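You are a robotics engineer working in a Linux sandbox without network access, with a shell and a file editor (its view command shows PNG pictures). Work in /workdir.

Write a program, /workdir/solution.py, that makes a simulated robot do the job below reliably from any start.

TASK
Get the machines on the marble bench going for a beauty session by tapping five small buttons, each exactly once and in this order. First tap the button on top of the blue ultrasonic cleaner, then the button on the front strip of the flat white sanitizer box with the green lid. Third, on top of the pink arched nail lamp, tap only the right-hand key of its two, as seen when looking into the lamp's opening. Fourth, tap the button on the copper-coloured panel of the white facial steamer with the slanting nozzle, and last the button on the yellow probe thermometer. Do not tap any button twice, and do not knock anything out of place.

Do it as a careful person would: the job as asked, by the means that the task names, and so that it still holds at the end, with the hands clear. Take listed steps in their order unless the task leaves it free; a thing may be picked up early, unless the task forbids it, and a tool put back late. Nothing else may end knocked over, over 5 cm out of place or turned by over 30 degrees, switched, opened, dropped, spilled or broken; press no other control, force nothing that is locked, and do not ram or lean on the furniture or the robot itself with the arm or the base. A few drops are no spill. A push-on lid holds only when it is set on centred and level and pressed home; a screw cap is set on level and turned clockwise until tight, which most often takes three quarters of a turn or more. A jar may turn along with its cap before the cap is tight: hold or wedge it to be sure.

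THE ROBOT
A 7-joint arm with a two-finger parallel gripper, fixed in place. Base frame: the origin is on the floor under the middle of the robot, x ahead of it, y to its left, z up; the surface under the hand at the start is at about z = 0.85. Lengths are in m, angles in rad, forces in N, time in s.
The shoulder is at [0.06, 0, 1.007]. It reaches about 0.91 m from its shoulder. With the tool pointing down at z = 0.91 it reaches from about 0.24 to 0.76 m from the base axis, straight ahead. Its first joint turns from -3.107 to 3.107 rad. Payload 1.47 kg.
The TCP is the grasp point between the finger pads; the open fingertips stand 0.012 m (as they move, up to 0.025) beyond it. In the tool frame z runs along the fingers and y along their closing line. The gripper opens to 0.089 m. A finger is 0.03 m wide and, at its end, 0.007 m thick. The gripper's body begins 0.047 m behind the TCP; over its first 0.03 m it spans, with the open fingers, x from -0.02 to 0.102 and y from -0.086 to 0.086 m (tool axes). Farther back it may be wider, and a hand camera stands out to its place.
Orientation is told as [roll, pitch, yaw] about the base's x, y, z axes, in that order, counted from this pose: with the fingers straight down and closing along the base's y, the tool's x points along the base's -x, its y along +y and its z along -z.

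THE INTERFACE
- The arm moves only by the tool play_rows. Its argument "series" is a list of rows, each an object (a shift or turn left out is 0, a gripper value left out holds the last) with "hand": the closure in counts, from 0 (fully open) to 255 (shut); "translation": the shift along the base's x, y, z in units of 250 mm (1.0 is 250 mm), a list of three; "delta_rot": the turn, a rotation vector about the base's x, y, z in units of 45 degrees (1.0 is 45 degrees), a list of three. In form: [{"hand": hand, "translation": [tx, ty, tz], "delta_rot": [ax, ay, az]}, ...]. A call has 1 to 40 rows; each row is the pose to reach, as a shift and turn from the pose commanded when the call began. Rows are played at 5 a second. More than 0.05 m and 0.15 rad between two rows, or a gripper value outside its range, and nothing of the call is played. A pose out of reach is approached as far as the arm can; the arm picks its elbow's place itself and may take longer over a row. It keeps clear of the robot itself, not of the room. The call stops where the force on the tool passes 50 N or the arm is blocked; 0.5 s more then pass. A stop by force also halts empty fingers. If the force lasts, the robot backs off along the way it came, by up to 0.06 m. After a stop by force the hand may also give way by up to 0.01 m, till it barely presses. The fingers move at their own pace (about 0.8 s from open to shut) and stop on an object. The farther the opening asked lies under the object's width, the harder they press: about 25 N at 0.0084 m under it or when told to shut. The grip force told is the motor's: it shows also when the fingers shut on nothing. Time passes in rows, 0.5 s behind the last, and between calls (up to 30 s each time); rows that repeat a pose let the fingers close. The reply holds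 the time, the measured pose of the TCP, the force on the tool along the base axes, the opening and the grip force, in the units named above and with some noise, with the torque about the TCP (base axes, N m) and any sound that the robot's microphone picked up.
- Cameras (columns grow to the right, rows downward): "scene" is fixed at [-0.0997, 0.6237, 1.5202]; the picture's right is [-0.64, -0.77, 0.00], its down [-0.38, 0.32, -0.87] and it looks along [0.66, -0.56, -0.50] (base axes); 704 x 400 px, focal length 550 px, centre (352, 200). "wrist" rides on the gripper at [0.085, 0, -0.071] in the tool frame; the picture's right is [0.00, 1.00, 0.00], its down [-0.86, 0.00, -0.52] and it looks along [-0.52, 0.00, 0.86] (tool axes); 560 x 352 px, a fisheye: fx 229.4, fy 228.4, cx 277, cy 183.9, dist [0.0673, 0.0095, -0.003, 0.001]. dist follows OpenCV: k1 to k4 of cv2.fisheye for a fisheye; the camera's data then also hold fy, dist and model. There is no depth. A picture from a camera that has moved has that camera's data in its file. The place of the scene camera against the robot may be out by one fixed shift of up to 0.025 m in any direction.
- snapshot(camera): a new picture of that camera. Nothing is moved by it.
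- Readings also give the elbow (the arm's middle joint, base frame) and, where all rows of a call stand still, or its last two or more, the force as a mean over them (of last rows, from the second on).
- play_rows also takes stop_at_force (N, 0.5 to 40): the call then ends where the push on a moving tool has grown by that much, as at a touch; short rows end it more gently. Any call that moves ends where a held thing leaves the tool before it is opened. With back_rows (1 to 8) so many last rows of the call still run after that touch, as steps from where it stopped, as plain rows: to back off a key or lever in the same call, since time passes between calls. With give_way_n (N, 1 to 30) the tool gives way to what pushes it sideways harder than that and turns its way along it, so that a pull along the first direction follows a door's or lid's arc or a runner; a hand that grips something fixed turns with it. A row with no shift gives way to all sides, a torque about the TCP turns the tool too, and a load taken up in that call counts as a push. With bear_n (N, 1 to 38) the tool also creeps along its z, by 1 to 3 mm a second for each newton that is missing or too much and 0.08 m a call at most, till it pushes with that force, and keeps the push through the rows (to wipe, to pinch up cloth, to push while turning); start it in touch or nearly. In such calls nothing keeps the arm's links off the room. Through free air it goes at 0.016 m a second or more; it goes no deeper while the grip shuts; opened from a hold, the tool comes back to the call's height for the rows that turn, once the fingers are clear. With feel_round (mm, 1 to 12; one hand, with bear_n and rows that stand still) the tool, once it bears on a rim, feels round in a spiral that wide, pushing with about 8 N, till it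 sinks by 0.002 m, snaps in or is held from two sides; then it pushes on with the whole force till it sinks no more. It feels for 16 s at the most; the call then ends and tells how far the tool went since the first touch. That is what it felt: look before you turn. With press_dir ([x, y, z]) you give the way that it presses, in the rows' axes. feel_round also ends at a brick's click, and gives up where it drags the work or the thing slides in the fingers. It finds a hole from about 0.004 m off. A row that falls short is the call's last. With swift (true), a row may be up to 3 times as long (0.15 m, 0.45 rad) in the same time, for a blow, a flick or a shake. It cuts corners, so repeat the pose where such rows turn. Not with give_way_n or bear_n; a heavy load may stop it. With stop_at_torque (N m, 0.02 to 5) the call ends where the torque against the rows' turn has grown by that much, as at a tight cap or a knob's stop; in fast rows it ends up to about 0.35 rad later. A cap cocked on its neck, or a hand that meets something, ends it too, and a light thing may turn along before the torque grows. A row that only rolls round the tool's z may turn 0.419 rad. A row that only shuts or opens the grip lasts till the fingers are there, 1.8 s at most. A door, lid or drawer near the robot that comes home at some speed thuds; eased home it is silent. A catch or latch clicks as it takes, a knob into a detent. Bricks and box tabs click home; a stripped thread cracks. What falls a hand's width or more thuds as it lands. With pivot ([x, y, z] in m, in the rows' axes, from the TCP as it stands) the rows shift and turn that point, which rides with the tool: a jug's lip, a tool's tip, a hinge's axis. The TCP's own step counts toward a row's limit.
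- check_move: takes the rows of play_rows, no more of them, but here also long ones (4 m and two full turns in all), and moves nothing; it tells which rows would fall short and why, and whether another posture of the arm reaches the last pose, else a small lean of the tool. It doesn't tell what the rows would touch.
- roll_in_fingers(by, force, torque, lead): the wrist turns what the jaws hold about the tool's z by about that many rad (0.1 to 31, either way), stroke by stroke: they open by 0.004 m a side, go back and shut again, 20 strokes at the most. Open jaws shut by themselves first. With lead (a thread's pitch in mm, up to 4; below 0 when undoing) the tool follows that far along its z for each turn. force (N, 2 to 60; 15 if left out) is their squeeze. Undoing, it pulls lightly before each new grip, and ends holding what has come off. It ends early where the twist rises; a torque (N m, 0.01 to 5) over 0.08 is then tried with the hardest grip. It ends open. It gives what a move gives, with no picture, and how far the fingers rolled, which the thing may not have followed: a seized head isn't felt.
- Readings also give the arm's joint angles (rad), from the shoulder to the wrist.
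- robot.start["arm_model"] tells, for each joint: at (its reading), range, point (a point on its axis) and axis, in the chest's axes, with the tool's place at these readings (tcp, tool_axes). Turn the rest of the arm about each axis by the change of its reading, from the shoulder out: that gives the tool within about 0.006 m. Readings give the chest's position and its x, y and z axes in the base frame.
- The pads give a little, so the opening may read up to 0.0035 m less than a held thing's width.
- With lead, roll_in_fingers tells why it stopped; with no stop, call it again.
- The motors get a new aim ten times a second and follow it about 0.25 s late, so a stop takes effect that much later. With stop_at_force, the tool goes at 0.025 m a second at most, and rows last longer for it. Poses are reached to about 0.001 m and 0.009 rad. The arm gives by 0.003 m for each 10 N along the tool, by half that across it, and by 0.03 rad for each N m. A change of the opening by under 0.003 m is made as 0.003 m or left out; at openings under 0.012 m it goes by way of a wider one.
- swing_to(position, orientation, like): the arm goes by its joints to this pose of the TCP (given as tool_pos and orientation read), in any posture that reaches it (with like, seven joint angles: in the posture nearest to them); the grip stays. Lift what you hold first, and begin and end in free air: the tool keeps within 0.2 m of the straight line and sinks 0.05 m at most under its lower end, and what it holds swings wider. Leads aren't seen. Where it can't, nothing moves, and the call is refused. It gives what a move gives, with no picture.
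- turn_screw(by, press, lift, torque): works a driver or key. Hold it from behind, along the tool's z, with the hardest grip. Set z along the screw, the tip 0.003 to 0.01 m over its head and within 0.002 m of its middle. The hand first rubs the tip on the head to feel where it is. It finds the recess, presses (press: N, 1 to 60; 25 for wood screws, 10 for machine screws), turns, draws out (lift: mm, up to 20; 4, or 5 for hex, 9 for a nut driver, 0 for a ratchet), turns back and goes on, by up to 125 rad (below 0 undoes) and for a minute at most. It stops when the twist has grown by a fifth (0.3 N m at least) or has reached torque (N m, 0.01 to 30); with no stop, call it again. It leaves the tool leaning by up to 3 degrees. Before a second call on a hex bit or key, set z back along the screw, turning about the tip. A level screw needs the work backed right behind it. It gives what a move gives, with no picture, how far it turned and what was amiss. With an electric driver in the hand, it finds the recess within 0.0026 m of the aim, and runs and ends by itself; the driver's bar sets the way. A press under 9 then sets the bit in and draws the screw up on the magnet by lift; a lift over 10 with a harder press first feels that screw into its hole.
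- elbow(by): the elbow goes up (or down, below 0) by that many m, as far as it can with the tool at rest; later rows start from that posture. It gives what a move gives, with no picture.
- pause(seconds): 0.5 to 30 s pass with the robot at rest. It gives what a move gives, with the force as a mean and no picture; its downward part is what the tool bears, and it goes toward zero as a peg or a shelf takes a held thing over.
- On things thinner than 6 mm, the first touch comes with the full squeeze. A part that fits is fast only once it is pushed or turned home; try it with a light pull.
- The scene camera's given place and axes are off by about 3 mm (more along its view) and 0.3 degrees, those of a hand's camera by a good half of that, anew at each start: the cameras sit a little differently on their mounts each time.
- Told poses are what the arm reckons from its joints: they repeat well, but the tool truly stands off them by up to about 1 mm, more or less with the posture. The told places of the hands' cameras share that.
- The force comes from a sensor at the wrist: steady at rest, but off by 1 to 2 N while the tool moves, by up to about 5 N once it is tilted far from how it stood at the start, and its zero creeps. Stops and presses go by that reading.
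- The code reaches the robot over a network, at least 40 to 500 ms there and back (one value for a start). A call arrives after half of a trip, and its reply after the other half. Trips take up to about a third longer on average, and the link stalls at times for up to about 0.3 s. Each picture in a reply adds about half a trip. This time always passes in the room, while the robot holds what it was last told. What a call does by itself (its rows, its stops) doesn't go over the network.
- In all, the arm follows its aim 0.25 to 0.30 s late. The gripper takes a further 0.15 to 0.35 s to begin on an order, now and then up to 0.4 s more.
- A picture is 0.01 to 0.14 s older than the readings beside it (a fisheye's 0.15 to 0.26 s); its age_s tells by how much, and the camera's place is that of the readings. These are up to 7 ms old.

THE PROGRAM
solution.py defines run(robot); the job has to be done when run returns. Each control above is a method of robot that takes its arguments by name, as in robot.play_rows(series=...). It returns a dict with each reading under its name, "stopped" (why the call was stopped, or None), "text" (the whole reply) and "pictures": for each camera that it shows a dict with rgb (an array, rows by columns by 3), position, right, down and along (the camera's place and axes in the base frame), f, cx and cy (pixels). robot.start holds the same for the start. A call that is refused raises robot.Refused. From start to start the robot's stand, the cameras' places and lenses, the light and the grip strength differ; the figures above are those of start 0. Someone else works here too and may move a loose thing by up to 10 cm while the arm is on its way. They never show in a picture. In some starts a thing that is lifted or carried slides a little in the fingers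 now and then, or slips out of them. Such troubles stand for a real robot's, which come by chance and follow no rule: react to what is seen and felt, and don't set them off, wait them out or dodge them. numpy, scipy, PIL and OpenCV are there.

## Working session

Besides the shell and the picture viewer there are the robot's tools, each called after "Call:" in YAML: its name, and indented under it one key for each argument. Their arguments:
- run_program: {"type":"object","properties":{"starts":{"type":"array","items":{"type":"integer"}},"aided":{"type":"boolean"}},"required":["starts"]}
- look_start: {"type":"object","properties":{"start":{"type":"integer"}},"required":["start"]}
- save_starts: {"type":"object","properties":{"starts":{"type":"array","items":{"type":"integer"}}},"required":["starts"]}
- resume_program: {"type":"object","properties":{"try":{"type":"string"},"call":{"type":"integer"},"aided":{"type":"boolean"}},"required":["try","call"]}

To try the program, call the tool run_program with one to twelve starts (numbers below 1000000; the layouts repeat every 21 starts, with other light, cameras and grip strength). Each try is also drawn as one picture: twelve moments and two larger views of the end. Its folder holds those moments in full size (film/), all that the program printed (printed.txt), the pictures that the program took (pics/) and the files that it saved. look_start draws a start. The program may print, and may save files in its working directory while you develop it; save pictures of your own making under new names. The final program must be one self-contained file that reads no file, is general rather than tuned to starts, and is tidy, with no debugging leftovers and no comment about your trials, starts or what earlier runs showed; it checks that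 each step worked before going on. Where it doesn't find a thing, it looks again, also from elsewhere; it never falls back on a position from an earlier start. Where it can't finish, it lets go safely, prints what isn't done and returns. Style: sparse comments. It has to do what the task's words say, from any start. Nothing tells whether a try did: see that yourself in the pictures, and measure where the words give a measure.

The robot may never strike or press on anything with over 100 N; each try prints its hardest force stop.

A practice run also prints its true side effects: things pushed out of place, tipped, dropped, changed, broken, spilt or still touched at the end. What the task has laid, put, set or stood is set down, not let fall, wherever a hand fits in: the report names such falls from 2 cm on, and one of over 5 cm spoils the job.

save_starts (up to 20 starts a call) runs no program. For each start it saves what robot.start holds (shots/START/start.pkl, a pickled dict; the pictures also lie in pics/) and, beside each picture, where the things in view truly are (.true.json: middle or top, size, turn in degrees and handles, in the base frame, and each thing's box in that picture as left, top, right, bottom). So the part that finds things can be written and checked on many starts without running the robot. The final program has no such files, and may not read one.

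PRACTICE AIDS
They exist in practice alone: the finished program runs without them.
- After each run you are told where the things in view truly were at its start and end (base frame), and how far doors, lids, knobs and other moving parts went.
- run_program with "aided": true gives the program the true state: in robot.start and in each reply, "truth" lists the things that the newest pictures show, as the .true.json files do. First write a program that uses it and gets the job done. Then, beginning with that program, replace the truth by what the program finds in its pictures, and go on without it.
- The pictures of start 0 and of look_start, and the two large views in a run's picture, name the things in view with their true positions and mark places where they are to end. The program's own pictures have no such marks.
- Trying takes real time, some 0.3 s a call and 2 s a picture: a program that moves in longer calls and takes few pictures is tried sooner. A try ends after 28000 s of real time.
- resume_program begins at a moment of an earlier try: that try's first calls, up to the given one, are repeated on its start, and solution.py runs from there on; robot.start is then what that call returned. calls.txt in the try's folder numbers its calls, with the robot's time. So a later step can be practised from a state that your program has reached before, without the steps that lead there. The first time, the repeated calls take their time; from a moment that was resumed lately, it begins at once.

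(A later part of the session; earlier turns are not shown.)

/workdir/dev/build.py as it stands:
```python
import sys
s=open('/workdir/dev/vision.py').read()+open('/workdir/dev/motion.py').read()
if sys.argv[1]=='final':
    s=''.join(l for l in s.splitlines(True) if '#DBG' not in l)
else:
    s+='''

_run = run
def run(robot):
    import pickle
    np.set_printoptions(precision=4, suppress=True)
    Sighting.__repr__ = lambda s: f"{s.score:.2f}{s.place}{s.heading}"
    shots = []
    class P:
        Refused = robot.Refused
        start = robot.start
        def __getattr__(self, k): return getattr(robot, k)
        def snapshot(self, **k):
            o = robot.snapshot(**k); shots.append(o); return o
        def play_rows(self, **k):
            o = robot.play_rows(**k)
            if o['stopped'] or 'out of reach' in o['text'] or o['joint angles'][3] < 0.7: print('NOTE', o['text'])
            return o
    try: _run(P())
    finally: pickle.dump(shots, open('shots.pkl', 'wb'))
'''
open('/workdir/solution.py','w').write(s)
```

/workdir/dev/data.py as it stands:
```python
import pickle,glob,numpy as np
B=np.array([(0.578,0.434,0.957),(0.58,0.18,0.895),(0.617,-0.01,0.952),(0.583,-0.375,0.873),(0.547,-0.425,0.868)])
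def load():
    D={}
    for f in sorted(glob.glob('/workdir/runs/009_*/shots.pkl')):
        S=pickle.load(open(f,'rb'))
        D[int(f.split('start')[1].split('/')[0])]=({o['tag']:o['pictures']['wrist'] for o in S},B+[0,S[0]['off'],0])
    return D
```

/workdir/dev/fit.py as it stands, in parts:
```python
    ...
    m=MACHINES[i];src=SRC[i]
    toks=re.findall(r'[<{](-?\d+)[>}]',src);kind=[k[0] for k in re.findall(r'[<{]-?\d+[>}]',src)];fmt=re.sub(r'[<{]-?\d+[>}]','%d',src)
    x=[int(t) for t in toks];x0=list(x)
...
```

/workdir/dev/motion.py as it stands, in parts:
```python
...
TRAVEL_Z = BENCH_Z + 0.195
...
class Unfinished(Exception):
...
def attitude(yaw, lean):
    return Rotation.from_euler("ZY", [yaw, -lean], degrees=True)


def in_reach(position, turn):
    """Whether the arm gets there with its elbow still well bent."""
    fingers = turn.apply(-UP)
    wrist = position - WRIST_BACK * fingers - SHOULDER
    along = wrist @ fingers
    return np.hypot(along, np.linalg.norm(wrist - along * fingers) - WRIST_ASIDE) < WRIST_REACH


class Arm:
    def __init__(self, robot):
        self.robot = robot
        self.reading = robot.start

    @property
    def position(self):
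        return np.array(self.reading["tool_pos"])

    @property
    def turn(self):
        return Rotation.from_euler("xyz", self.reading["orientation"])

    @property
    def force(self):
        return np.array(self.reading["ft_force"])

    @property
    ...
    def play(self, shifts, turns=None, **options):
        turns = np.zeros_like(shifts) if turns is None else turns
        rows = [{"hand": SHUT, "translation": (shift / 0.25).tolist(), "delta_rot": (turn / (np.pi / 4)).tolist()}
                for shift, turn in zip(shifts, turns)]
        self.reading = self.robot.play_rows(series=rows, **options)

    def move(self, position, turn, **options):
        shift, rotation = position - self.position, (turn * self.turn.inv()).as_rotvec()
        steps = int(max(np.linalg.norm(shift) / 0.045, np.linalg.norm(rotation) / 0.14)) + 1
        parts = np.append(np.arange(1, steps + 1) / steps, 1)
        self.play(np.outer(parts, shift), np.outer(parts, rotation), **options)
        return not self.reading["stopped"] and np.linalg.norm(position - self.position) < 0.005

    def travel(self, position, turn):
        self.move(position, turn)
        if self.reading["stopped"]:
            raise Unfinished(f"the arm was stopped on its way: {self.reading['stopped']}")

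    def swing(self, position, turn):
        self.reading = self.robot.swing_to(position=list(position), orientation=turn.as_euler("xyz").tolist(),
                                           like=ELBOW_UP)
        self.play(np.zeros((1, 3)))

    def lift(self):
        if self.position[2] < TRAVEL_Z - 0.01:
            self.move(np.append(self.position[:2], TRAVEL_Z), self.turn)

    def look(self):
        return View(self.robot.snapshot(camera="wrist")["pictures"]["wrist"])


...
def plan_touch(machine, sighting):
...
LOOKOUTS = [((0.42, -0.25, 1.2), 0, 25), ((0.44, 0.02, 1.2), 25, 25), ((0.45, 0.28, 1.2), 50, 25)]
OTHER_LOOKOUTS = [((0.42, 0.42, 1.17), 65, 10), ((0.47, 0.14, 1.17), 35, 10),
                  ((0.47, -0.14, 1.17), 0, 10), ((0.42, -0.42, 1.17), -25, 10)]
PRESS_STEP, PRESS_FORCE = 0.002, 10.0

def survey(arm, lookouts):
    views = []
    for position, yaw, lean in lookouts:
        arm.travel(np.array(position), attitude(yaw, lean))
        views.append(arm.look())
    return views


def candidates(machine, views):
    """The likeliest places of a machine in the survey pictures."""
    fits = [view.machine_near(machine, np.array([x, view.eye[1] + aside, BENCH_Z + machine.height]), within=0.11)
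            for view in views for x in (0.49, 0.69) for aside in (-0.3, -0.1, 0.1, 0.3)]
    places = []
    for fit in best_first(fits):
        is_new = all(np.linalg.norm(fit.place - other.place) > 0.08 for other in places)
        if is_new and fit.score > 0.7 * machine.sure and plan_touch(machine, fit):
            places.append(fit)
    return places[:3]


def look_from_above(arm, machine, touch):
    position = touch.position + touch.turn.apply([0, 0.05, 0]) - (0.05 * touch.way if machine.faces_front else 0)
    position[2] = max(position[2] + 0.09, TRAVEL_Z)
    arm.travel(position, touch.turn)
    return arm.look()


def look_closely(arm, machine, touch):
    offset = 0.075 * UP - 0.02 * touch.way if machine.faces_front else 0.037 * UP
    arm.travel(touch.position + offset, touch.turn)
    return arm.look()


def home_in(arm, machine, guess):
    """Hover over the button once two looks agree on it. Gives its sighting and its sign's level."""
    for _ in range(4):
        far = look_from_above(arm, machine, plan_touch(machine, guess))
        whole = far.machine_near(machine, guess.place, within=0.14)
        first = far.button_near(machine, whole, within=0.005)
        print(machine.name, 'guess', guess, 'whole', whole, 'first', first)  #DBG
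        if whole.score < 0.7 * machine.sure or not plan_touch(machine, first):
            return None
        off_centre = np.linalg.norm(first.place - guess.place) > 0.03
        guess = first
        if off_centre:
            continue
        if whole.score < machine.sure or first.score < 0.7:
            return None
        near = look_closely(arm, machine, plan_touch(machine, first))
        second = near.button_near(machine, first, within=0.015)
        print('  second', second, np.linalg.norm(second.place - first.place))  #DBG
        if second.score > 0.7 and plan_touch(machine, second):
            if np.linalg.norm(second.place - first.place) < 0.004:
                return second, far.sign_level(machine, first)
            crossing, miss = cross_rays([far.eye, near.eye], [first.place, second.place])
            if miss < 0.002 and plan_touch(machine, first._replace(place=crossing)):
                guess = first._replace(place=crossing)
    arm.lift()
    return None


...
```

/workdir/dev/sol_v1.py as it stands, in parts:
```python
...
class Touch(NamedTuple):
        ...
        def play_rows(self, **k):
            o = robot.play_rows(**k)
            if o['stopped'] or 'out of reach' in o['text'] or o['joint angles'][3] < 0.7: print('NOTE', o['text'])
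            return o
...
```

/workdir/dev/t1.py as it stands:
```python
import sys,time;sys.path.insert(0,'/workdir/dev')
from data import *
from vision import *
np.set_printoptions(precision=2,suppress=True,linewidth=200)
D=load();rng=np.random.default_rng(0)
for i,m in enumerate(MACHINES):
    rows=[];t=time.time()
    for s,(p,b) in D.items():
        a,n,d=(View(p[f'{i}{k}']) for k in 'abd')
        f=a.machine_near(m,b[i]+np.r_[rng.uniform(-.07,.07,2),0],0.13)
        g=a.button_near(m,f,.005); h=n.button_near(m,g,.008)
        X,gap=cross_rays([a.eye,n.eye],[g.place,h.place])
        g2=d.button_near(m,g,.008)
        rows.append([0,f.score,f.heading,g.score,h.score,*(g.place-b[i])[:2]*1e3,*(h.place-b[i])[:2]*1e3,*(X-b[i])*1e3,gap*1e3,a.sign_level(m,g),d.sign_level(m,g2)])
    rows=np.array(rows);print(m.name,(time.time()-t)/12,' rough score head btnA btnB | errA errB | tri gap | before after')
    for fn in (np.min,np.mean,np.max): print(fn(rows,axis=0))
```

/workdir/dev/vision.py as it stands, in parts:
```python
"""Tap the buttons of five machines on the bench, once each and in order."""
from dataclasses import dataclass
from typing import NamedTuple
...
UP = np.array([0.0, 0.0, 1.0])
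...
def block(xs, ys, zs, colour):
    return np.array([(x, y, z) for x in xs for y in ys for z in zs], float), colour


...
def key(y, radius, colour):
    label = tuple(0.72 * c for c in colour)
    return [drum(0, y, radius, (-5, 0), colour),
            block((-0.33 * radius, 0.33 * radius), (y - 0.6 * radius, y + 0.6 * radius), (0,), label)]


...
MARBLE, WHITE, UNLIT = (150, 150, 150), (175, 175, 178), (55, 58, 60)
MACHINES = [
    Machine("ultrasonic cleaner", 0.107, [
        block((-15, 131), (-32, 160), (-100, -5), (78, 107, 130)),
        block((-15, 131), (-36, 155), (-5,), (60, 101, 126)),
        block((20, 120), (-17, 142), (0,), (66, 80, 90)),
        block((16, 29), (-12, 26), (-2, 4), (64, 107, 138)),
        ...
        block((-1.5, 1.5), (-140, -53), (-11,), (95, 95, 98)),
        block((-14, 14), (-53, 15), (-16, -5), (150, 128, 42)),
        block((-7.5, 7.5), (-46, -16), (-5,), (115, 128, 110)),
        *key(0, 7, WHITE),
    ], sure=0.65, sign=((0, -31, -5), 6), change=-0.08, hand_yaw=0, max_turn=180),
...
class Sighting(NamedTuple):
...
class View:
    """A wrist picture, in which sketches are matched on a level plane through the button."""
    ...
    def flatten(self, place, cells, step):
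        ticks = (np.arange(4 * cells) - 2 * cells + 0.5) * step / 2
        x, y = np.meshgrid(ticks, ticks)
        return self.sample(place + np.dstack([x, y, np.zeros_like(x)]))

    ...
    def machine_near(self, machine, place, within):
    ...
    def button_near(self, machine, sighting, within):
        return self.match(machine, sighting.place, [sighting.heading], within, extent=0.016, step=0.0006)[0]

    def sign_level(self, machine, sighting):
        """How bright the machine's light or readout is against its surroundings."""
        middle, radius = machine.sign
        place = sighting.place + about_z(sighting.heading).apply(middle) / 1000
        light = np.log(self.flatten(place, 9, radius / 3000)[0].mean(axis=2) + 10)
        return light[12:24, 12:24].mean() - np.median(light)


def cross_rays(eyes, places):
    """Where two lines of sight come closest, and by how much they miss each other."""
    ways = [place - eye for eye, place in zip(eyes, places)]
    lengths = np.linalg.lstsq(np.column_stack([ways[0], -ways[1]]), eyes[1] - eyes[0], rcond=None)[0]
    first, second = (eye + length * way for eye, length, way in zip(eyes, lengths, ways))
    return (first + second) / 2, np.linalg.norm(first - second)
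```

View /workdir/dev/v.png

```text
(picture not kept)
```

```bash
cd /workdir && cp solution.py dev/sol_v1.py && cat > solution.py <<'E'
import numpy as np
def run(robot):
    o=robot.start; p0=np.array(o['tool_pos'])
    def step(d):
        o=robot.play_rows(series=[{'translation':list(np.array(d)*k/3/250)} for k in (1,2,3,3,3)])
        print(d,((np.array(o['tool_pos'])-p0)*1000).round(1),o.get('mean force'),o.get('heard'))
    for i in range(3): step([2,0,0])
    for i in range(5): step([2,0,-1])
    step([-20,0,0])
E
```

```text
(no output)
```

Call:
resume_program:
  try: "010_start100"
  call: 62

```text
start 100: the program ran to its end; ended at 108 s after 9 calls; force stops 0; side effects: none; picture: runs/011_start100/film.png
truly, at the start (base frame, m): ultrasonic cleaner start button middle [0.578, 0.434, 0.955], slid to -0.0 (shut 0.0, open 0.003); ultraviolet sanitizer start button middle [0.58, 0.18, 0.893], slid to -0.0 (shut 0.0, open 0.003); nail lamp long cure button middle [0.617, -0.01, 0.95], slid to -0.0 (shut 0.0, open 0.003); rinse cup middle [0.472, -0.105, 0.893], turned -90.0 degrees; nail lamp short cure button middle [0.617, 0.03, 0.95], slid to -0.0 (shut 0.0, open 0.003); wax warmer dial middle [0.553, -0.174, 0.886], turned to 0.0 degrees (shut 0.0, open 180.0); nail lamp middle [0.65, 0.01, 0.898], turned -90.0 degrees; toothbrush middle [0.437, 0.156, 0.858], turned -90.0 degrees; powder brush middle [0.522, 0.156, 0.862], turned -90.0 degrees
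truly, at the end (base frame, m): bath thermometer power button middle [0.547, -0.425, 0.866], slid to -0.0 (shut 0.0, open 0.003); bath thermometer middle [0.547, -0.488, 0.856], turned -90.0 degrees; facial steamer middle [0.678, -0.376, 0.958], turned -91.0 degrees; scent diffuser power button middle [0.589, -0.522, 0.866], slid to -0.0 (shut 0.0, open 0.003); scent diffuser middle [0.65, -0.525, 0.888], turned -90.0 degrees; diffuser cover middle [0.652, -0.525, 0.934], turned -90.0 degrees; wax warmer middle [0.645, -0.2, 0.899], turned -90.0 degrees; wax warmer dial middle [0.553, -0.174, 0.886], turned to 0.0 degrees (shut 0.0, open 180.0); facial steamer cord middle [0.824, -0.377, 0.871]; rinse cup middle [0.472, -0.105, 0.893], turned -90.0 degrees; scent diffuser cord middle [0.814, -0.529, 0.871]; makeup brush washer middle [0.649, -0.67, 0.898], turned -90.0 degrees; scrubbing pad middle [0.652, -0.67, 0.892], turned to -0.0 degrees (shut 0.0, open 360.0); pill dispenser middle [0.497, -0.674, 0.867], turned -90.0 degrees; wax warmer cord middle [0.822, -0.189, 0.873]; facial steamer plug middle [0.879, -0.34, 0.975], turned -90.0 degrees
truly, parts that move: ultrasonic cleaner start button slides from 0 (shut) to 3 (open) mm: -0 at the start, -0 to 3 on the way, -0 at the end; ultraviolet sanitizer start button slides from 0 (shut) to 3 (open) mm: -0 at the start, -0 to 2.9 on the way, -0 at the end; nail lamp long cure button slides from 0 (shut) to 3 (open) mm: -0 at the start, -0 to 2.8 on the way, -0 at the end; nail lamp short cure button slides from 0 (shut) to 3 (open) mm: -0 at the start, -0 to -0 on the way, -0 at the end; wax warmer dial turns from 0 (shut) to 180 (open) degrees: 0 at the start, 0 to 0 on the way, 0 at the end; ultraviolet sanitizer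 lid turns from 0 (shut) to 105 (open) degrees: -0 at the start, -0 to -0 on the way, -0 at the end; ultrasonic cleaner lid turns from 0 (shut) to 105 (open) degrees: -0 at the start, -0 to -0 on the way, -0 at the end; hot towel cabinet switch slides from 0 (shut) to 16 (open) mm: 0 at the start, 0 to 0 on the way, 0 at the end
[2, 0, 0] [1.6 0.  0.4] [-3.47, -0.41, 0.27] None
[2, 0, 0] [4.1 0.2 0.9] [-3.92, -0.54, 1.26] None
[2, 0, 0] [6.1 0.7 0. ] [-1.61, 0.28, -0.2] None
[2, 0, -1] [ 7.8  0.1 -0.3] [-1.96, 0.43, 1.15] None
[2, 0, -1] [10.1  0.7 -1.6] [-2.15, 0.15, 1.25] None
[2, 0, -1] [12.   0.  -2.7] [-1.97, -0.02, 0.59] None
[2, 0, -1] [14.1  0.8 -3.4] [-2.11, 0.35, 1.33] None
[2, 0, -1] [15.8  0.5 -4.2] [-2.05, 0.18, 0.43] None
[-20, 0, 0] [-3.2  0.5 -4.6] [0.39, -0.04, 0.12] None
```

```bash
cd /workdir && cp dev/sol_v1.py solution.py && cat > dev/fit2.py <<'E'
import sys,re;sys.path.insert(0,'/workdir/dev')
from data import *
from vision import *
cv2.setNumThreads(1)
np.set_printoptions(precision=2,suppress=True,linewidth=200)
SRC={4:'''[block((-1.5, 1.5), (-140, -53), (-11,), (95, 95, 98)),
block((<-14>, <14>), (-53, <15>), (<-16>, <-5>), ({150}, {128}, {42})),
block((-7.5, 7.5), (-46, <-16>), (-5,), (115, 128, 110)),
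*key(0, <14>/2, ({175},{175},{178}))]'''}
D=load()
i=4
m=MACHINES[i];src=SRC[i]
toks=re.findall(r'[<{](-?\d+)[>}]',src);kind=[k[0] for k in re.findall(r'[<{]-?\d+[>}]',src)];fmt=re.sub(r'[<{]-?\d+[>}]','%d',src)
x=[int(t) for t in toks];x0=list(x)
V=[(View(p[f'{i}{k}']),b[i]) for s,(p,b) in D.items() for k in 'ab']
def f(x,show=False):
    m.sketch=eval(fmt%tuple(x))
    r=[v.button_near(m,Sighting(0,b,0),.006) for v,b in V]
    if show:
        e=np.array([k.place-b for k,(v,b) in zip(r,V)])[:,:2]*1e3
        print(e[0::2].mean(0),e[0::2].std(0),e[1::2].mean(0),e[1::2].std(0),np.linalg.norm(e[0::2]-e[1::2],axis=1))
    return np.mean([k.score for k in r])-sum(abs(a-b)*(3e-4 if k=='<' else 5e-5) for a,b,k in zip(x,x0,kind))
best=f(x,True);print(i,best)
for st in (1,1):
    for j in range(len(x)):
        for sg in (1,-1):
            moved=False
            while True:
                y=list(x);y[j]+=sg*st*(1 if kind[j]=='<' else 5);s=f(y)
                if s>best: x,best,moved=y,s,True
                else: break
            if moved: break
print(i,f(x,True));print(fmt%tuple(x))
ims=[]
for v,b in V[:12]:
    ims.append(v.flatten(b,40,.0006)[0][:,:,::-1].astype('u1'))
cv2.imwrite('dev/v.png',cv2.resize(np.vstack([np.hstack(ims[0::2]),np.hstack(ims[1::2])]),None,fx=1.5,fy=1.5))
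E
python dev/fit2.py
```

```text
[-1.3 -1. ] [0.81 0.99] [-0.35 -0.95] [1.56 0.93] [1.8  0.   2.47 1.9  1.2  0.85 1.2  0.85 2.4  1.2  2.16 1.34]
4 0.9146227215727171
[ 0.1 -1. ] [0.84 0.93] [ 0.05 -0.6 ] [1.13 1.07] [0.   0.85 1.8  1.2  0.85 0.85 0.6  0.85 0.85 0.85 1.9  0.6 ]
4 0.9765369945565859
[block((-1.5, 1.5), (-140, -53), (-11,), (95, 95, 98)),
block((-14, 11), (-53, 14), (-16, -5), (140, 118, 52)),
block((-7.5, 7.5), (-46, -16), (-5,), (115, 128, 110)),
*key(0, 13/2, (175,175,173))]
```

View /workdir/dev/v.png

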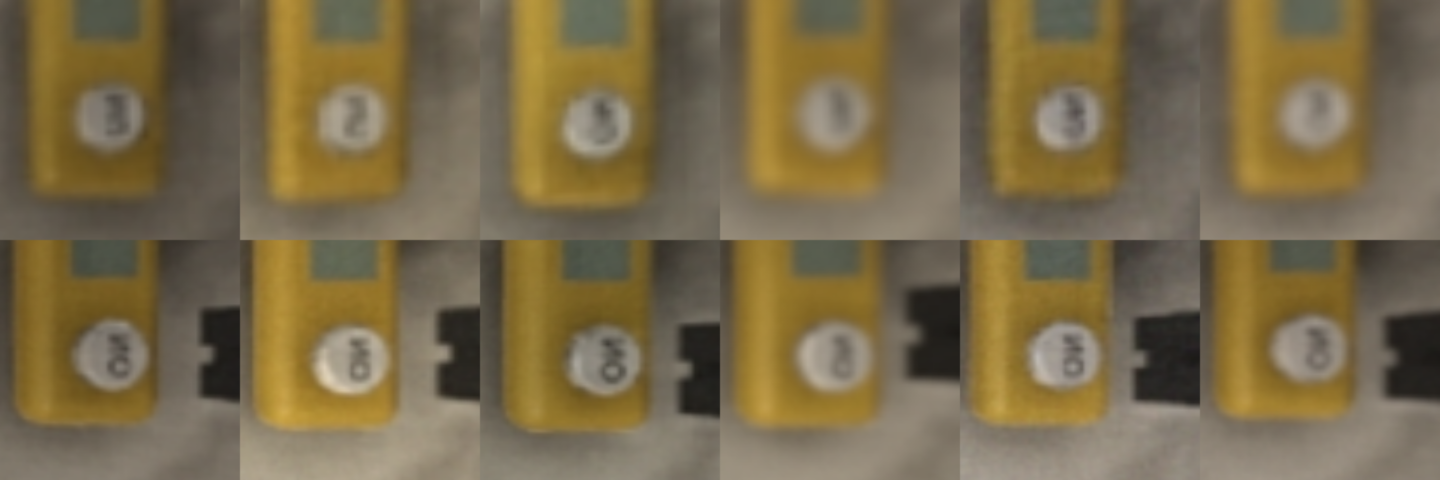

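```bash
cd /workdir && python - <<'E'
s=open('dev/vision.py').read()
s=s.replace('''        block((-14, 14), (-53, 15), (-16, -5), (150, 128, 42)),
''','''        block((-13, 13), (-53, 14), (-17, -9), (142, 120, 50)),
        block((-11, 11), (-51, 13), (-5,), (142, 120, 50)),
''').replace("*key(0, 7, WHITE)","*key(0, 6.5, WHITE)")
open('dev/vision.py','w').write(s)

m=open('dev/motion.py').read()
a=m.index('def look_from_above'); 
m=m[:a]+'''def look_from_above(arm, machine, touch):
    position = touch.position + touch.turn.apply([0, 0.05, 0]) - (0.05 * touch.way if machine.faces_front else 0)
    position[2] = max(position[2] + 0.09, TRAVEL_Z)
    for _ in range(10):
        if not in_reach(position, touch.turn):
            position[:2] *= 0.99
    arm.travel(position, touch.turn)
    return arm.look()


def look_closely(arm, machine, touch):
    offset = 0.075 * UP - 0.02 * touch.way if machine.faces_front else 0.037 * UP
    return arm.look() if arm.creep(touch.position + offset, touch.turn) else None


def home_in(arm, machine, guess):
    """Hover over the button once two looks agree on it. Gives its sighting and its sign's level."""
    for _ in range(4):
        far = look_from_above(arm, machine, plan_touch(machine, guess))
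        whole = far.machine_near(machine, guess.place, within=0.14)
        first = far.button_near(machine, whole, within=0.005)
        print(machine.name, 'guess', guess, 'whole', whole, 'first', first, end='')  #DBG
        if whole.score < HINT * machine.sure or not plan_touch(machine, first):
            return None
        off_centre = np.linalg.norm(first.place - guess.place) > 0.03
        guess = first
        if off_centre:
            continue
        if whole.score < machine.sure or first.score < BUTTON_SURE:
            return None
        near = look_closely(arm, machine, plan_touch(machine, first))
        if near is None:
            continue
        second = near.button_near(machine, first, within=0.015)
        print(' second', second, round(1000 * np.linalg.norm(second.place - first.place), 1))  #DBG
        if second.score < BUTTON_SURE or not plan_touch(machine, second):
            continue
        if np.linalg.norm(second.place - first.place) < 0.005:
            return second, far.sign_level(machine, first)
        crossing, miss = cross_rays([far.eye, near.eye], [first.place, second.place])
        if miss < 0.002 and abs(crossing[2] - first.place[2]) < 0.05:
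            lifted = first._replace(place=crossing)
            guess = lifted if plan_touch(machine, lifted) else guess
    arm.lift()
    return None


def find(arm, machine, views, guesses):
    """Try the guesses, then the survey pictures, then new surveys, which replace those pictures."""
    for lookouts in (None, OTHER_LOOKOUTS, LOOKOUTS):
        if lookouts:
            views[:], guesses = survey(arm, lookouts), None
        for guess in guesses or candidates(machine, views):
            found = home_in(arm, machine, guess)
            if found:
                return found
    raise Unfinished(f"the {machine.name} was not found within reach")


def tap(arm, machine, touch):
    """Press in short steps, so that the button cannot bounce, until it clicks or clearly resists."""
    hover = arm.position
    gaps = (0.02, 2 * PRESS_STEP) if machine.faces_front else (2 * PRESS_STEP,)
    rest, clicks, pushes = arm.force, arm.clicks, 0
    if not all(arm.creep(touch.position - gap * touch.way, touch.turn) for gap in gaps):
        arm.move(hover, touch.turn)
        return
    for _ in range(12):
        push = (rest - arm.force) @ touch.way
        print(f'  {(arm.position - touch.position) @ touch.way * 1000:.1f}:{push:.1f}', end='')  #DBG
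        pushes += push > 1.5
        if arm.clicks > clicks or push > 10 or pushes > 4:
            break
        arm.play(np.outer([1 / 3, 2 / 3, 1], PRESS_STEP * touch.way))
    arm.play(np.outer(RELEASE_MM, touch.way / 1000))


def start_machine(arm, machine, views):
    guesses = None
    for _ in range(3):
        button, idle_level = find(arm, machine, views, guesses)
        touch, clicks_before = plan_touch(machine, button), arm.clicks
        tap(arm, machine, touch)
        view = look_from_above(arm, machine, touch)
        clicks, again = arm.clicks - clicks_before, view.button_near(machine, button, within=0.02)
        running = again.score > BUTTON_SURE and (view.sign_level(machine, again) - idle_level) / machine.change > 1
        print('  again', again, f"{idle_level:.2f} {view.sign_level(machine, again):.2f}")  #DBG
        if clicks or running:
            print(f"Tapped the {machine.name} (clicks heard: {clicks}, seen running: {'yes' if running else 'no'}).")
            return
        guesses = [button]
    raise Unfinished(f"the button of the {machine.name} did not respond")


def get_ready(arm):
    for position, yaw, lean in LOOKOUTS + OTHER_LOOKOUTS:
        with suppress(arm.robot.Refused):
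            return arm.swing(position, attitude(yaw, lean))
    raise Unfinished("the arm cannot take up its working posture")


def run(robot):
    arm, waiting = Arm(robot), list(MACHINES)
    try:
        get_ready(arm)
        views = survey(arm, LOOKOUTS)
        while waiting:
            start_machine(arm, waiting[0], views)
            waiting.pop(0)
    except (Unfinished, robot.Refused) as trouble:
        print(f"Stopped: {trouble}. Not done: {', '.join(machine.name for machine in waiting)}.")
    with suppress(robot.Refused):
        arm.lift()
'''
m=m.replace('''    @property
    def clicks(self):
        return str(self.reading.get("heard")).count("click")

''','').replace('''        self.reading = robot.start
''','''        self.reading = robot.start
        self.clicks = 0
''').replace('''        self.reading = self.robot.play_rows(series=rows, **options)
''','''        self.reading = self.robot.play_rows(series=rows, **options)
        self.clicks += str(self.reading.get("heard")).count("click")
''').replace('''    def travel(self''','''    def creep(self, position, turn):
        return self.move(position, turn, stop_at_force=6)

    def travel(self''').replace("PRESS_STEP, PRESS_FORCE = 0.002, 10.0",'''HINT = 0.7                    # the share of a sure fit that is worth a closer look
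BUTTON_SURE = 0.7
PRESS_STEP = 0.002
RELEASE_MM = [0.7, 1.4, 0, -3, -10, -26]      # follow through past the click, then draw back''').replace("fit.score > 0.7 * machine.sure","fit.score > HINT * machine.sure")
open('dev/motion.py','w').write(m)
s=open('dev/vision.py').read().replace("from dataclasses","from contextlib import suppress\nfrom dataclasses")
open('dev/vision.py','w').write(s)
b=open('dev/build.py').read()
b=b.replace("o['joint angles'][3] < 0.7:","o['joint angles'][3] < 0.7 or o['elbow'][2] < 1.05 or o.get('heard', 'click') != 'click':")
b=b.replace("open('/workdir/solution.py','w')","if len(sys.argv)>2: s+=open(sys.argv[2]).read()\nopen('/workdir/solution.py','w')")
open('dev/build.py','w').write(b)
E
python dev/t1.py | tail -4; python dev/build.py dbg && python -c "import solution"
```

```text
thermometer 0.33334298928578693  rough score head btnA btnB | errA errB | tri gap | before after
[ 0.    0.83  0.    0.96  0.98 -1.34 -2.43 -1.94 -2.32 -1.98 -2.21 -1.47  0.1  -0.03 -0.25]
[ 0.    0.85  0.    0.97  0.98 -0.1  -1.04  0.05 -0.54 -0.65 -0.66  1.27  0.56 -0.02 -0.2 ]
[ 0.    0.87  0.    0.98  0.99  2.01  0.44  2.4   1.04  1.66  0.98  4.68  1.04 -0.01 -0.17]
```

Call:
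run_program:
  starts: [103,104,105,106,107,108,109,110,111]

```text
start 103: the program ran to its end; ended at 126 s after 71 calls; force stops 0; side effects: none; picture: runs/012_start103/film.png
truly, at the start (base frame, m): ultrasonic cleaner start button middle [0.578, 0.434, 0.955], slid to -0.0 (shut 0.0, open 0.003); ultraviolet sanitizer start button middle [0.58, 0.18, 0.893], slid to -0.0 (shut 0.0, open 0.003); nail lamp long cure button middle [0.617, -0.01, 0.95], slid to -0.0 (shut 0.0, open 0.003); facial steamer power button middle [0.585, -0.375, 0.873], slid to -0.0 (shut 0.0, open 0.003); bath thermometer power button middle [0.547, -0.425, 0.866], slid to -0.0 (shut 0.0, open 0.003); bangle middle [0.462, 0.3, 0.854], turned 0.0 degrees; ultraviolet sanitizer lid middle [0.651, 0.251, 0.909], turned to -0.0 degrees (shut 0.0, open 105.0); toothbrush middle [0.437, 0.156, 0.858], turned -90.0 degrees; comb middle [0.477, 0.155, 0.852], turned -90.0 degrees; powder brush middle [0.522, 0.156, 0.862], turned -90.0 degrees; finger ring middle [0.497, 0.378, 0.857], turned -90.0 degrees; ultraviolet sanitizer middle [0.64, 0.25, 0.876], turned -90.0 degrees; nail lamp short cure button middle [0.617, 0.03, 0.95], slid to -0.0 (shut 0.0, open 0.003); trinket dish middle [0.477, 0.4, 0.857], turned -90.0 degrees; finger ring middle [0.457, 0.422, 0.857], turned -90.0 degrees; ultrasonic cleaner lid middle [0.649, 0.498, 0.955], turned to -0.0 degrees (shut 0.0, open 105.0)
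truly, at the end (base frame, m): ultraviolet sanitizer start button middle [0.58, 0.18, 0.893], slid to -0.0 (shut 0.0, open 0.003); nail lamp long cure button middle [0.617, -0.01, 0.95], slid to -0.0 (shut 0.0, open 0.003); facial steamer power button middle [0.586, -0.375, 0.873], slid to -0.0 (shut 0.0, open 0.003); bath thermometer power button middle [0.547, -0.425, 0.866], slid to -0.0 (shut 0.0, open 0.003); facial steamer middle [0.661, -0.375, 0.958], turned -90.0 degrees; bath thermometer middle [0.547, -0.488, 0.856], turned -90.0 degrees; diffuser cover middle [0.652, -0.525, 0.934], turned -90.0 degrees; scent diffuser power button middle [0.589, -0.522, 0.866], slid to -0.0 (shut 0.0, open 0.003); scent diffuser middle [0.65, -0.525, 0.888], turned -90.0 degrees; wax warmer middle [0.645, -0.2, 0.899], turned -90.0 degrees; wax warmer dial middle [0.553, -0.174, 0.886], turned to 0.0 degrees (shut 0.0, open 180.0); vitamin tablet middle [0.497, -0.62, 0.866], turned -90.0 degrees; vitamin tablet middle [0.518, -0.629, 0.866], turned -90.0 degrees; vitamin tablet middle [0.476, -0.629, 0.866], turned -90.0 degrees; pill dispenser lid middle [0.498, -0.65, 0.887], turned to -0.0 degrees (shut 0.0, open 105.0); facial steamer cord middle [0.814, -0.375, 0.871]
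truly, parts that move: ultrasonic cleaner start button slides from 0 (shut) to 3 (open) mm: -0 at the start, -0 to 1.8 on the way, -0 at the end; ultraviolet sanitizer start button slides from 0 (shut) to 3 (open) mm: -0 at the start, -0 to 2.1 on the way, -0 at the end; nail lamp long cure button slides from 0 (shut) to 3 (open) mm: -0 at the start, -0 to 2.8 on the way, -0 at the end; facial steamer power button slides from 0 (shut) to 3 (open) mm: -0 at the start, -0 to 2.7 on the way, -0 at the end; bath thermometer power button slides from 0 (shut) to 3 (open) mm: -0 at the start, -0 to 2 on the way, -0 at the end; ultraviolet sanitizer lid turns from 0 (shut) to 105 (open) degrees: -0 at the start, -0 to -0 on the way, -0 at the end; nail lamp short cure button slides from 0 (shut) to 3 (open) mm: -0 at the start, -0 to -0 on the way, -0 at the end; ultrasonic cleaner lid turns from 0 (shut) to 105 (open) degrees: -0 at the start, -0 to -0 on the way, -0 at the end
ultrasonic cleaner guess 0.68[0.5795 0.4286 0.957 ]0 whole 0.69[0.582  0.4326 0.957 ]0 first 0.98[0.5808 0.432  0.957 ]0 second 0.96[0.5802 0.432  0.957 ]0 0.6
  -3.9:0.1  -2.0:0.3  -0.2:0.2  0.9:1.5  2.6:3.1  again 0.98[0.5802 0.4332 0.957 ]0 -0.28 0.84
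Tapped the ultrasonic cleaner (clicks heard: 1, seen running: yes).
sanitizer box guess 0.58[0.581  0.1766 0.895 ]0 whole 0.75[0.5825 0.1781 0.895 ]0 first 0.92[0.5825 0.1775 0.895 ]0 second 0.92[0.5813 0.1769 0.895 ]0 1.3
  -3.6:0.0  -1.8:0.1  0.6:0.2  1.5:1.5  2.8:2.6  again 0.93[0.5819 0.1769 0.895 ]0 -0.57 0.09
Tapped the sanitizer box (clicks heard: 1, seen running: yes).
nail lamp guess 0.54[ 0.6175 -0.0153  0.952 ]0 whole 0.67[ 0.619  -0.0123  0.952 ]0 first 0.94[ 0.6184 -0.0129  0.952 ]0 second 0.89[ 0.6184 -0.0123  0.952 ]0 0.6
  -3.8:0.4  -2.0:0.3  -0.2:0.3  1.0:2.0  2.5:3.2  3.4:4.2  again 0.93[ 0.6178 -0.0135  0.952 ]0 -0.61 0.35
Tapped the nail lamp (clicks heard: 1, seen running: yes).
facial steamer guess 0.81[ 0.5795 -0.3773  0.873 ]0 whole 0.79[ 0.581  -0.3773  0.873 ]3 first 0.92[ 0.5816 -0.3779  0.873 ]3 second 0.92[ 0.581  -0.3779  0.873 ]3 0.6
  -4.3:0.3  -3.0:0.1  -1.0:-0.1  1.4:0.1  3.0:1.4  5.0:2.5  again 0.92[ 0.5822 -0.3779  0.873 ]3 -0.26 0.67
Tapped the facial steamer (clicks heard: 1, seen running: yes).
thermometer guess 0.77[ 0.545  -0.4283  0.868 ]0 whole 0.86[ 0.5465 -0.4283  0.868 ]0 first 0.97[ 0.5459 -0.4283  0.868 ]0 second 0.98[ 0.5459 -0.4277  0.868 ]0 0.6
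  -3.9:0.0  -2.7:-0.2  -0.7:0.0  1.1:1.2  2.5:2.3  again 0.97[ 0.5459 -0.4283  0.868 ]0 -0.02 -0.21
Tapped the thermometer (clicks heard: 1, seen running: yes).

start 104: the program ran to its end; ended at 131 s after 74 calls; force stops 0; side effects: none; picture: runs/012_start104/film.png
truly, at the start (base frame, m): ultrasonic cleaner start button middle [0.578, 0.434, 0.955], slid to -0.0 (shut 0.0, open 0.003); ultraviolet sanitizer start button middle [0.58, 0.18, 0.893], slid to -0.0 (shut 0.0, open 0.003); nail lamp long cure button middle [0.617, -0.01, 0.95], slid to -0.0 (shut 0.0, open 0.003); facial steamer power button middle [0.585, -0.375, 0.873], slid to -0.0 (shut 0.0, open 0.003); bath thermometer power button middle [0.547, -0.425, 0.866], slid to -0.0 (shut 0.0, open 0.003); rinse cup middle [0.472, -0.105, 0.893], turned -90.0 degrees; nail lamp short cure button middle [0.617, 0.03, 0.95], slid to -0.0 (shut 0.0, open 0.003); wax warmer dial middle [0.553, -0.174, 0.886], turned to 0.0 degrees (shut 0.0, open 180.0); nail lamp middle [0.65, 0.01, 0.898], turned -90.0 degrees; toothbrush middle [0.437, 0.156, 0.858], turned -90.0 degrees; powder brush middle [0.522, 0.156, 0.862], turned -90.0 degrees; comb middle [0.477, 0.155, 0.852], turned -90.0 degrees; gel nail stand middle [0.627, 0.01, 0.865], turned 0.0 degrees; wax warmer middle [0.645, -0.2, 0.899], turned -90.0 degrees
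truly, at the end (base frame, m): nail lamp long cure button middle [0.617, -0.01, 0.95], slid to -0.0 (shut 0.0, open 0.003); facial steamer power button middle [0.586, -0.375, 0.873], slid to -0.0 (shut 0.0, open 0.003); bath thermometer power button middle [0.547, -0.425, 0.866], slid to -0.0 (shut 0.0, open 0.003); facial steamer middle [0.661, -0.375, 0.958], turned -90.0 degrees; bath thermometer middle [0.547, -0.488, 0.856], turned -90.0 degrees; diffuser cover middle [0.652, -0.525, 0.934], turned -90.0 degrees; scent diffuser power button middle [0.589, -0.522, 0.866], slid to -0.0 (shut 0.0, open 0.003); wax warmer middle [0.645, -0.2, 0.899], turned -90.0 degrees; scent diffuser middle [0.65, -0.525, 0.888], turned -90.0 degrees; wax warmer dial middle [0.553, -0.174, 0.886], turned to 0.0 degrees (shut 0.0, open 180.0); vitamin tablet middle [0.497, -0.62, 0.866], turned -90.0 degrees; vitamin tablet middle [0.518, -0.629, 0.866], turned -90.0 degrees; vitamin tablet middle [0.476, -0.629, 0.866], turned -90.0 degrees; rinse cup middle [0.472, -0.105, 0.893], turned -90.0 degrees; facial steamer cord middle [0.814, -0.375, 0.871]; pill dispenser lid middle [0.498, -0.65, 0.887], turned to -0.0 degrees (shut 0.0, open 105.0)
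truly, parts that move: ultrasonic cleaner start button slides from 0 (shut) to 3 (open) mm: -0 at the start, -0 to 3 on the way, -0 at the end; ultraviolet sanitizer start button slides from 0 (shut) to 3 (open) mm: -0 at the start, -0 to 1.8 on the way, -0 at the end; nail lamp long cure button slides from 0 (shut) to 3 (open) mm: -0 at the start, -0 to 2.6 on the way, -0 at the end; facial steamer power button slides from 0 (shut) to 3 (open) mm: -0 at the start, -0 to 3 on the way, -0 at the end; bath thermometer power button slides from 0 (shut) to 3 (open) mm: -0 at the start, -0 to 2.6 on the way, -0 at the end; nail lamp short cure button slides from 0 (shut) to 3 (open) mm: -0 at the start, -0 to -0 on the way, -0 at the end; wax warmer dial turns from 0 (shut) to 180 (open) degrees: 0 at the start, 0 to 0 on the way, 0 at the end; ultraviolet sanitizer lid turns from 0 (shut) to 105 (open) degrees: -0 at the start, -0 to -0 on the way, -0 at the end
ultrasonic cleaner guess 0.67[0.5735 0.4316 0.957 ]0 whole 0.69[0.576  0.4316 0.957 ]0 first 0.98[0.576  0.4322 0.957 ]0 second 0.96[0.576  0.4322 0.957 ]0 0.0
  -3.4:-0.2  -1.2:0.0  -0.3:-0.2  1.6:0.5  2.8:1.9  4.6:2.9  again 0.98[0.5754 0.431  0.957 ]0 -0.30 0.89
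Tapped the ultrasonic cleaner (clicks heard: 1, seen running: yes).
sanitizer box guess 0.58[0.5755 0.1796 0.895 ]0 whole 0.77[0.577  0.1786 0.895 ]0 first 0.94[0.5776 0.178  0.895 ]0 second 0.92[0.5776 0.178  0.895 ]0 0.0
  -4.5:-0.1  -2.3:0.2  -0.3:-0.4  1.4:0.4  3.1:2.1  again 0.93[0.5776 0.178  0.895 ]0 -0.68 0.06
Tapped the sanitizer box (clicks heard: 1, seen running: yes).
nail lamp guess 0.57[ 0.614  -0.0081  0.952 ]0 whole 0.67[ 0.614  -0.0106  0.952 ]0 first 0.94[ 0.614  -0.0106  0.952 ]0 second 0.88[ 0.614  -0.0106  0.952 ]0 0.0
  -3.6:-0.5  -1.8:0.1  0.2:-0.3  1.7:1.1  2.9:2.3  4.2:3.3  again 0.94[ 0.614  -0.0112  0.952 ]0 -0.78 0.36
Tapped the nail lamp (clicks heard: 1, seen running: yes).
facial steamer guess 0.80[ 0.578  -0.3711  0.873 ]0 whole 0.80[ 0.578  -0.3726  0.873 ]3 first 0.92[ 0.5792 -0.3726  0.873 ]3 second 0.91[ 0.5786 -0.3732  0.873 ]3 0.8
  -3.6:0.4  -1.9:0.4  0.3:0.1  2.7:-0.0  3.8:0.6  5.4:1.4  7.6:2.7  again 0.92[ 0.5786 -0.3726  0.873 ]3 -0.35 0.72
Tapped the facial steamer (clicks heard: 1, seen running: yes).
thermometer guess 0.78[ 0.5435 -0.4221  0.868 ]0 whole 0.85[ 0.545  -0.4246  0.868 ]0 first 0.97[ 0.5444 -0.4234  0.868 ]0 second 0.98[ 0.5444 -0.4228  0.868 ]0 0.6
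  -3.5:0.3  -1.7:0.0  -0.2:0.2  1.6:1.1  2.8:2.3  4.1:3.2  again 0.98[ 0.5438 -0.4228  0.868 ]0 -0.02 -0.23
Tapped the thermometer (clicks heard: 1, seen running: yes).

start 105: the program ran to its end; ended at 137 s after 69 calls; force stops 0; side effects: none; picture: runs/012_start105/film.png
truly, at the start (base frame, m): ultrasonic cleaner start button middle [0.578, 0.484, 0.955], slid to -0.0 (shut 0.0, open 0.003); ultraviolet sanitizer start button middle [0.58, 0.23, 0.893], slid to -0.0 (shut 0.0, open 0.003); nail lamp long cure button middle [0.617, 0.04, 0.95], slid to -0.0 (shut 0.0, open 0.003); facial steamer power button middle [0.585, -0.325, 0.873], slid to -0.0 (shut 0.0, open 0.003); rinse cup middle [0.472, -0.055, 0.893], turned -90.0 degrees; wax warmer dial middle [0.553, -0.124, 0.886], turned to 0.0 degrees (shut 0.0, open 180.0); nail lamp short cure button middle [0.617, 0.08, 0.95], slid to -0.0 (shut 0.0, open 0.003); wax warmer middle [0.645, -0.15, 0.899], turned -90.0 degrees; nail lamp middle [0.65, 0.06, 0.898], turned -90.0 degrees
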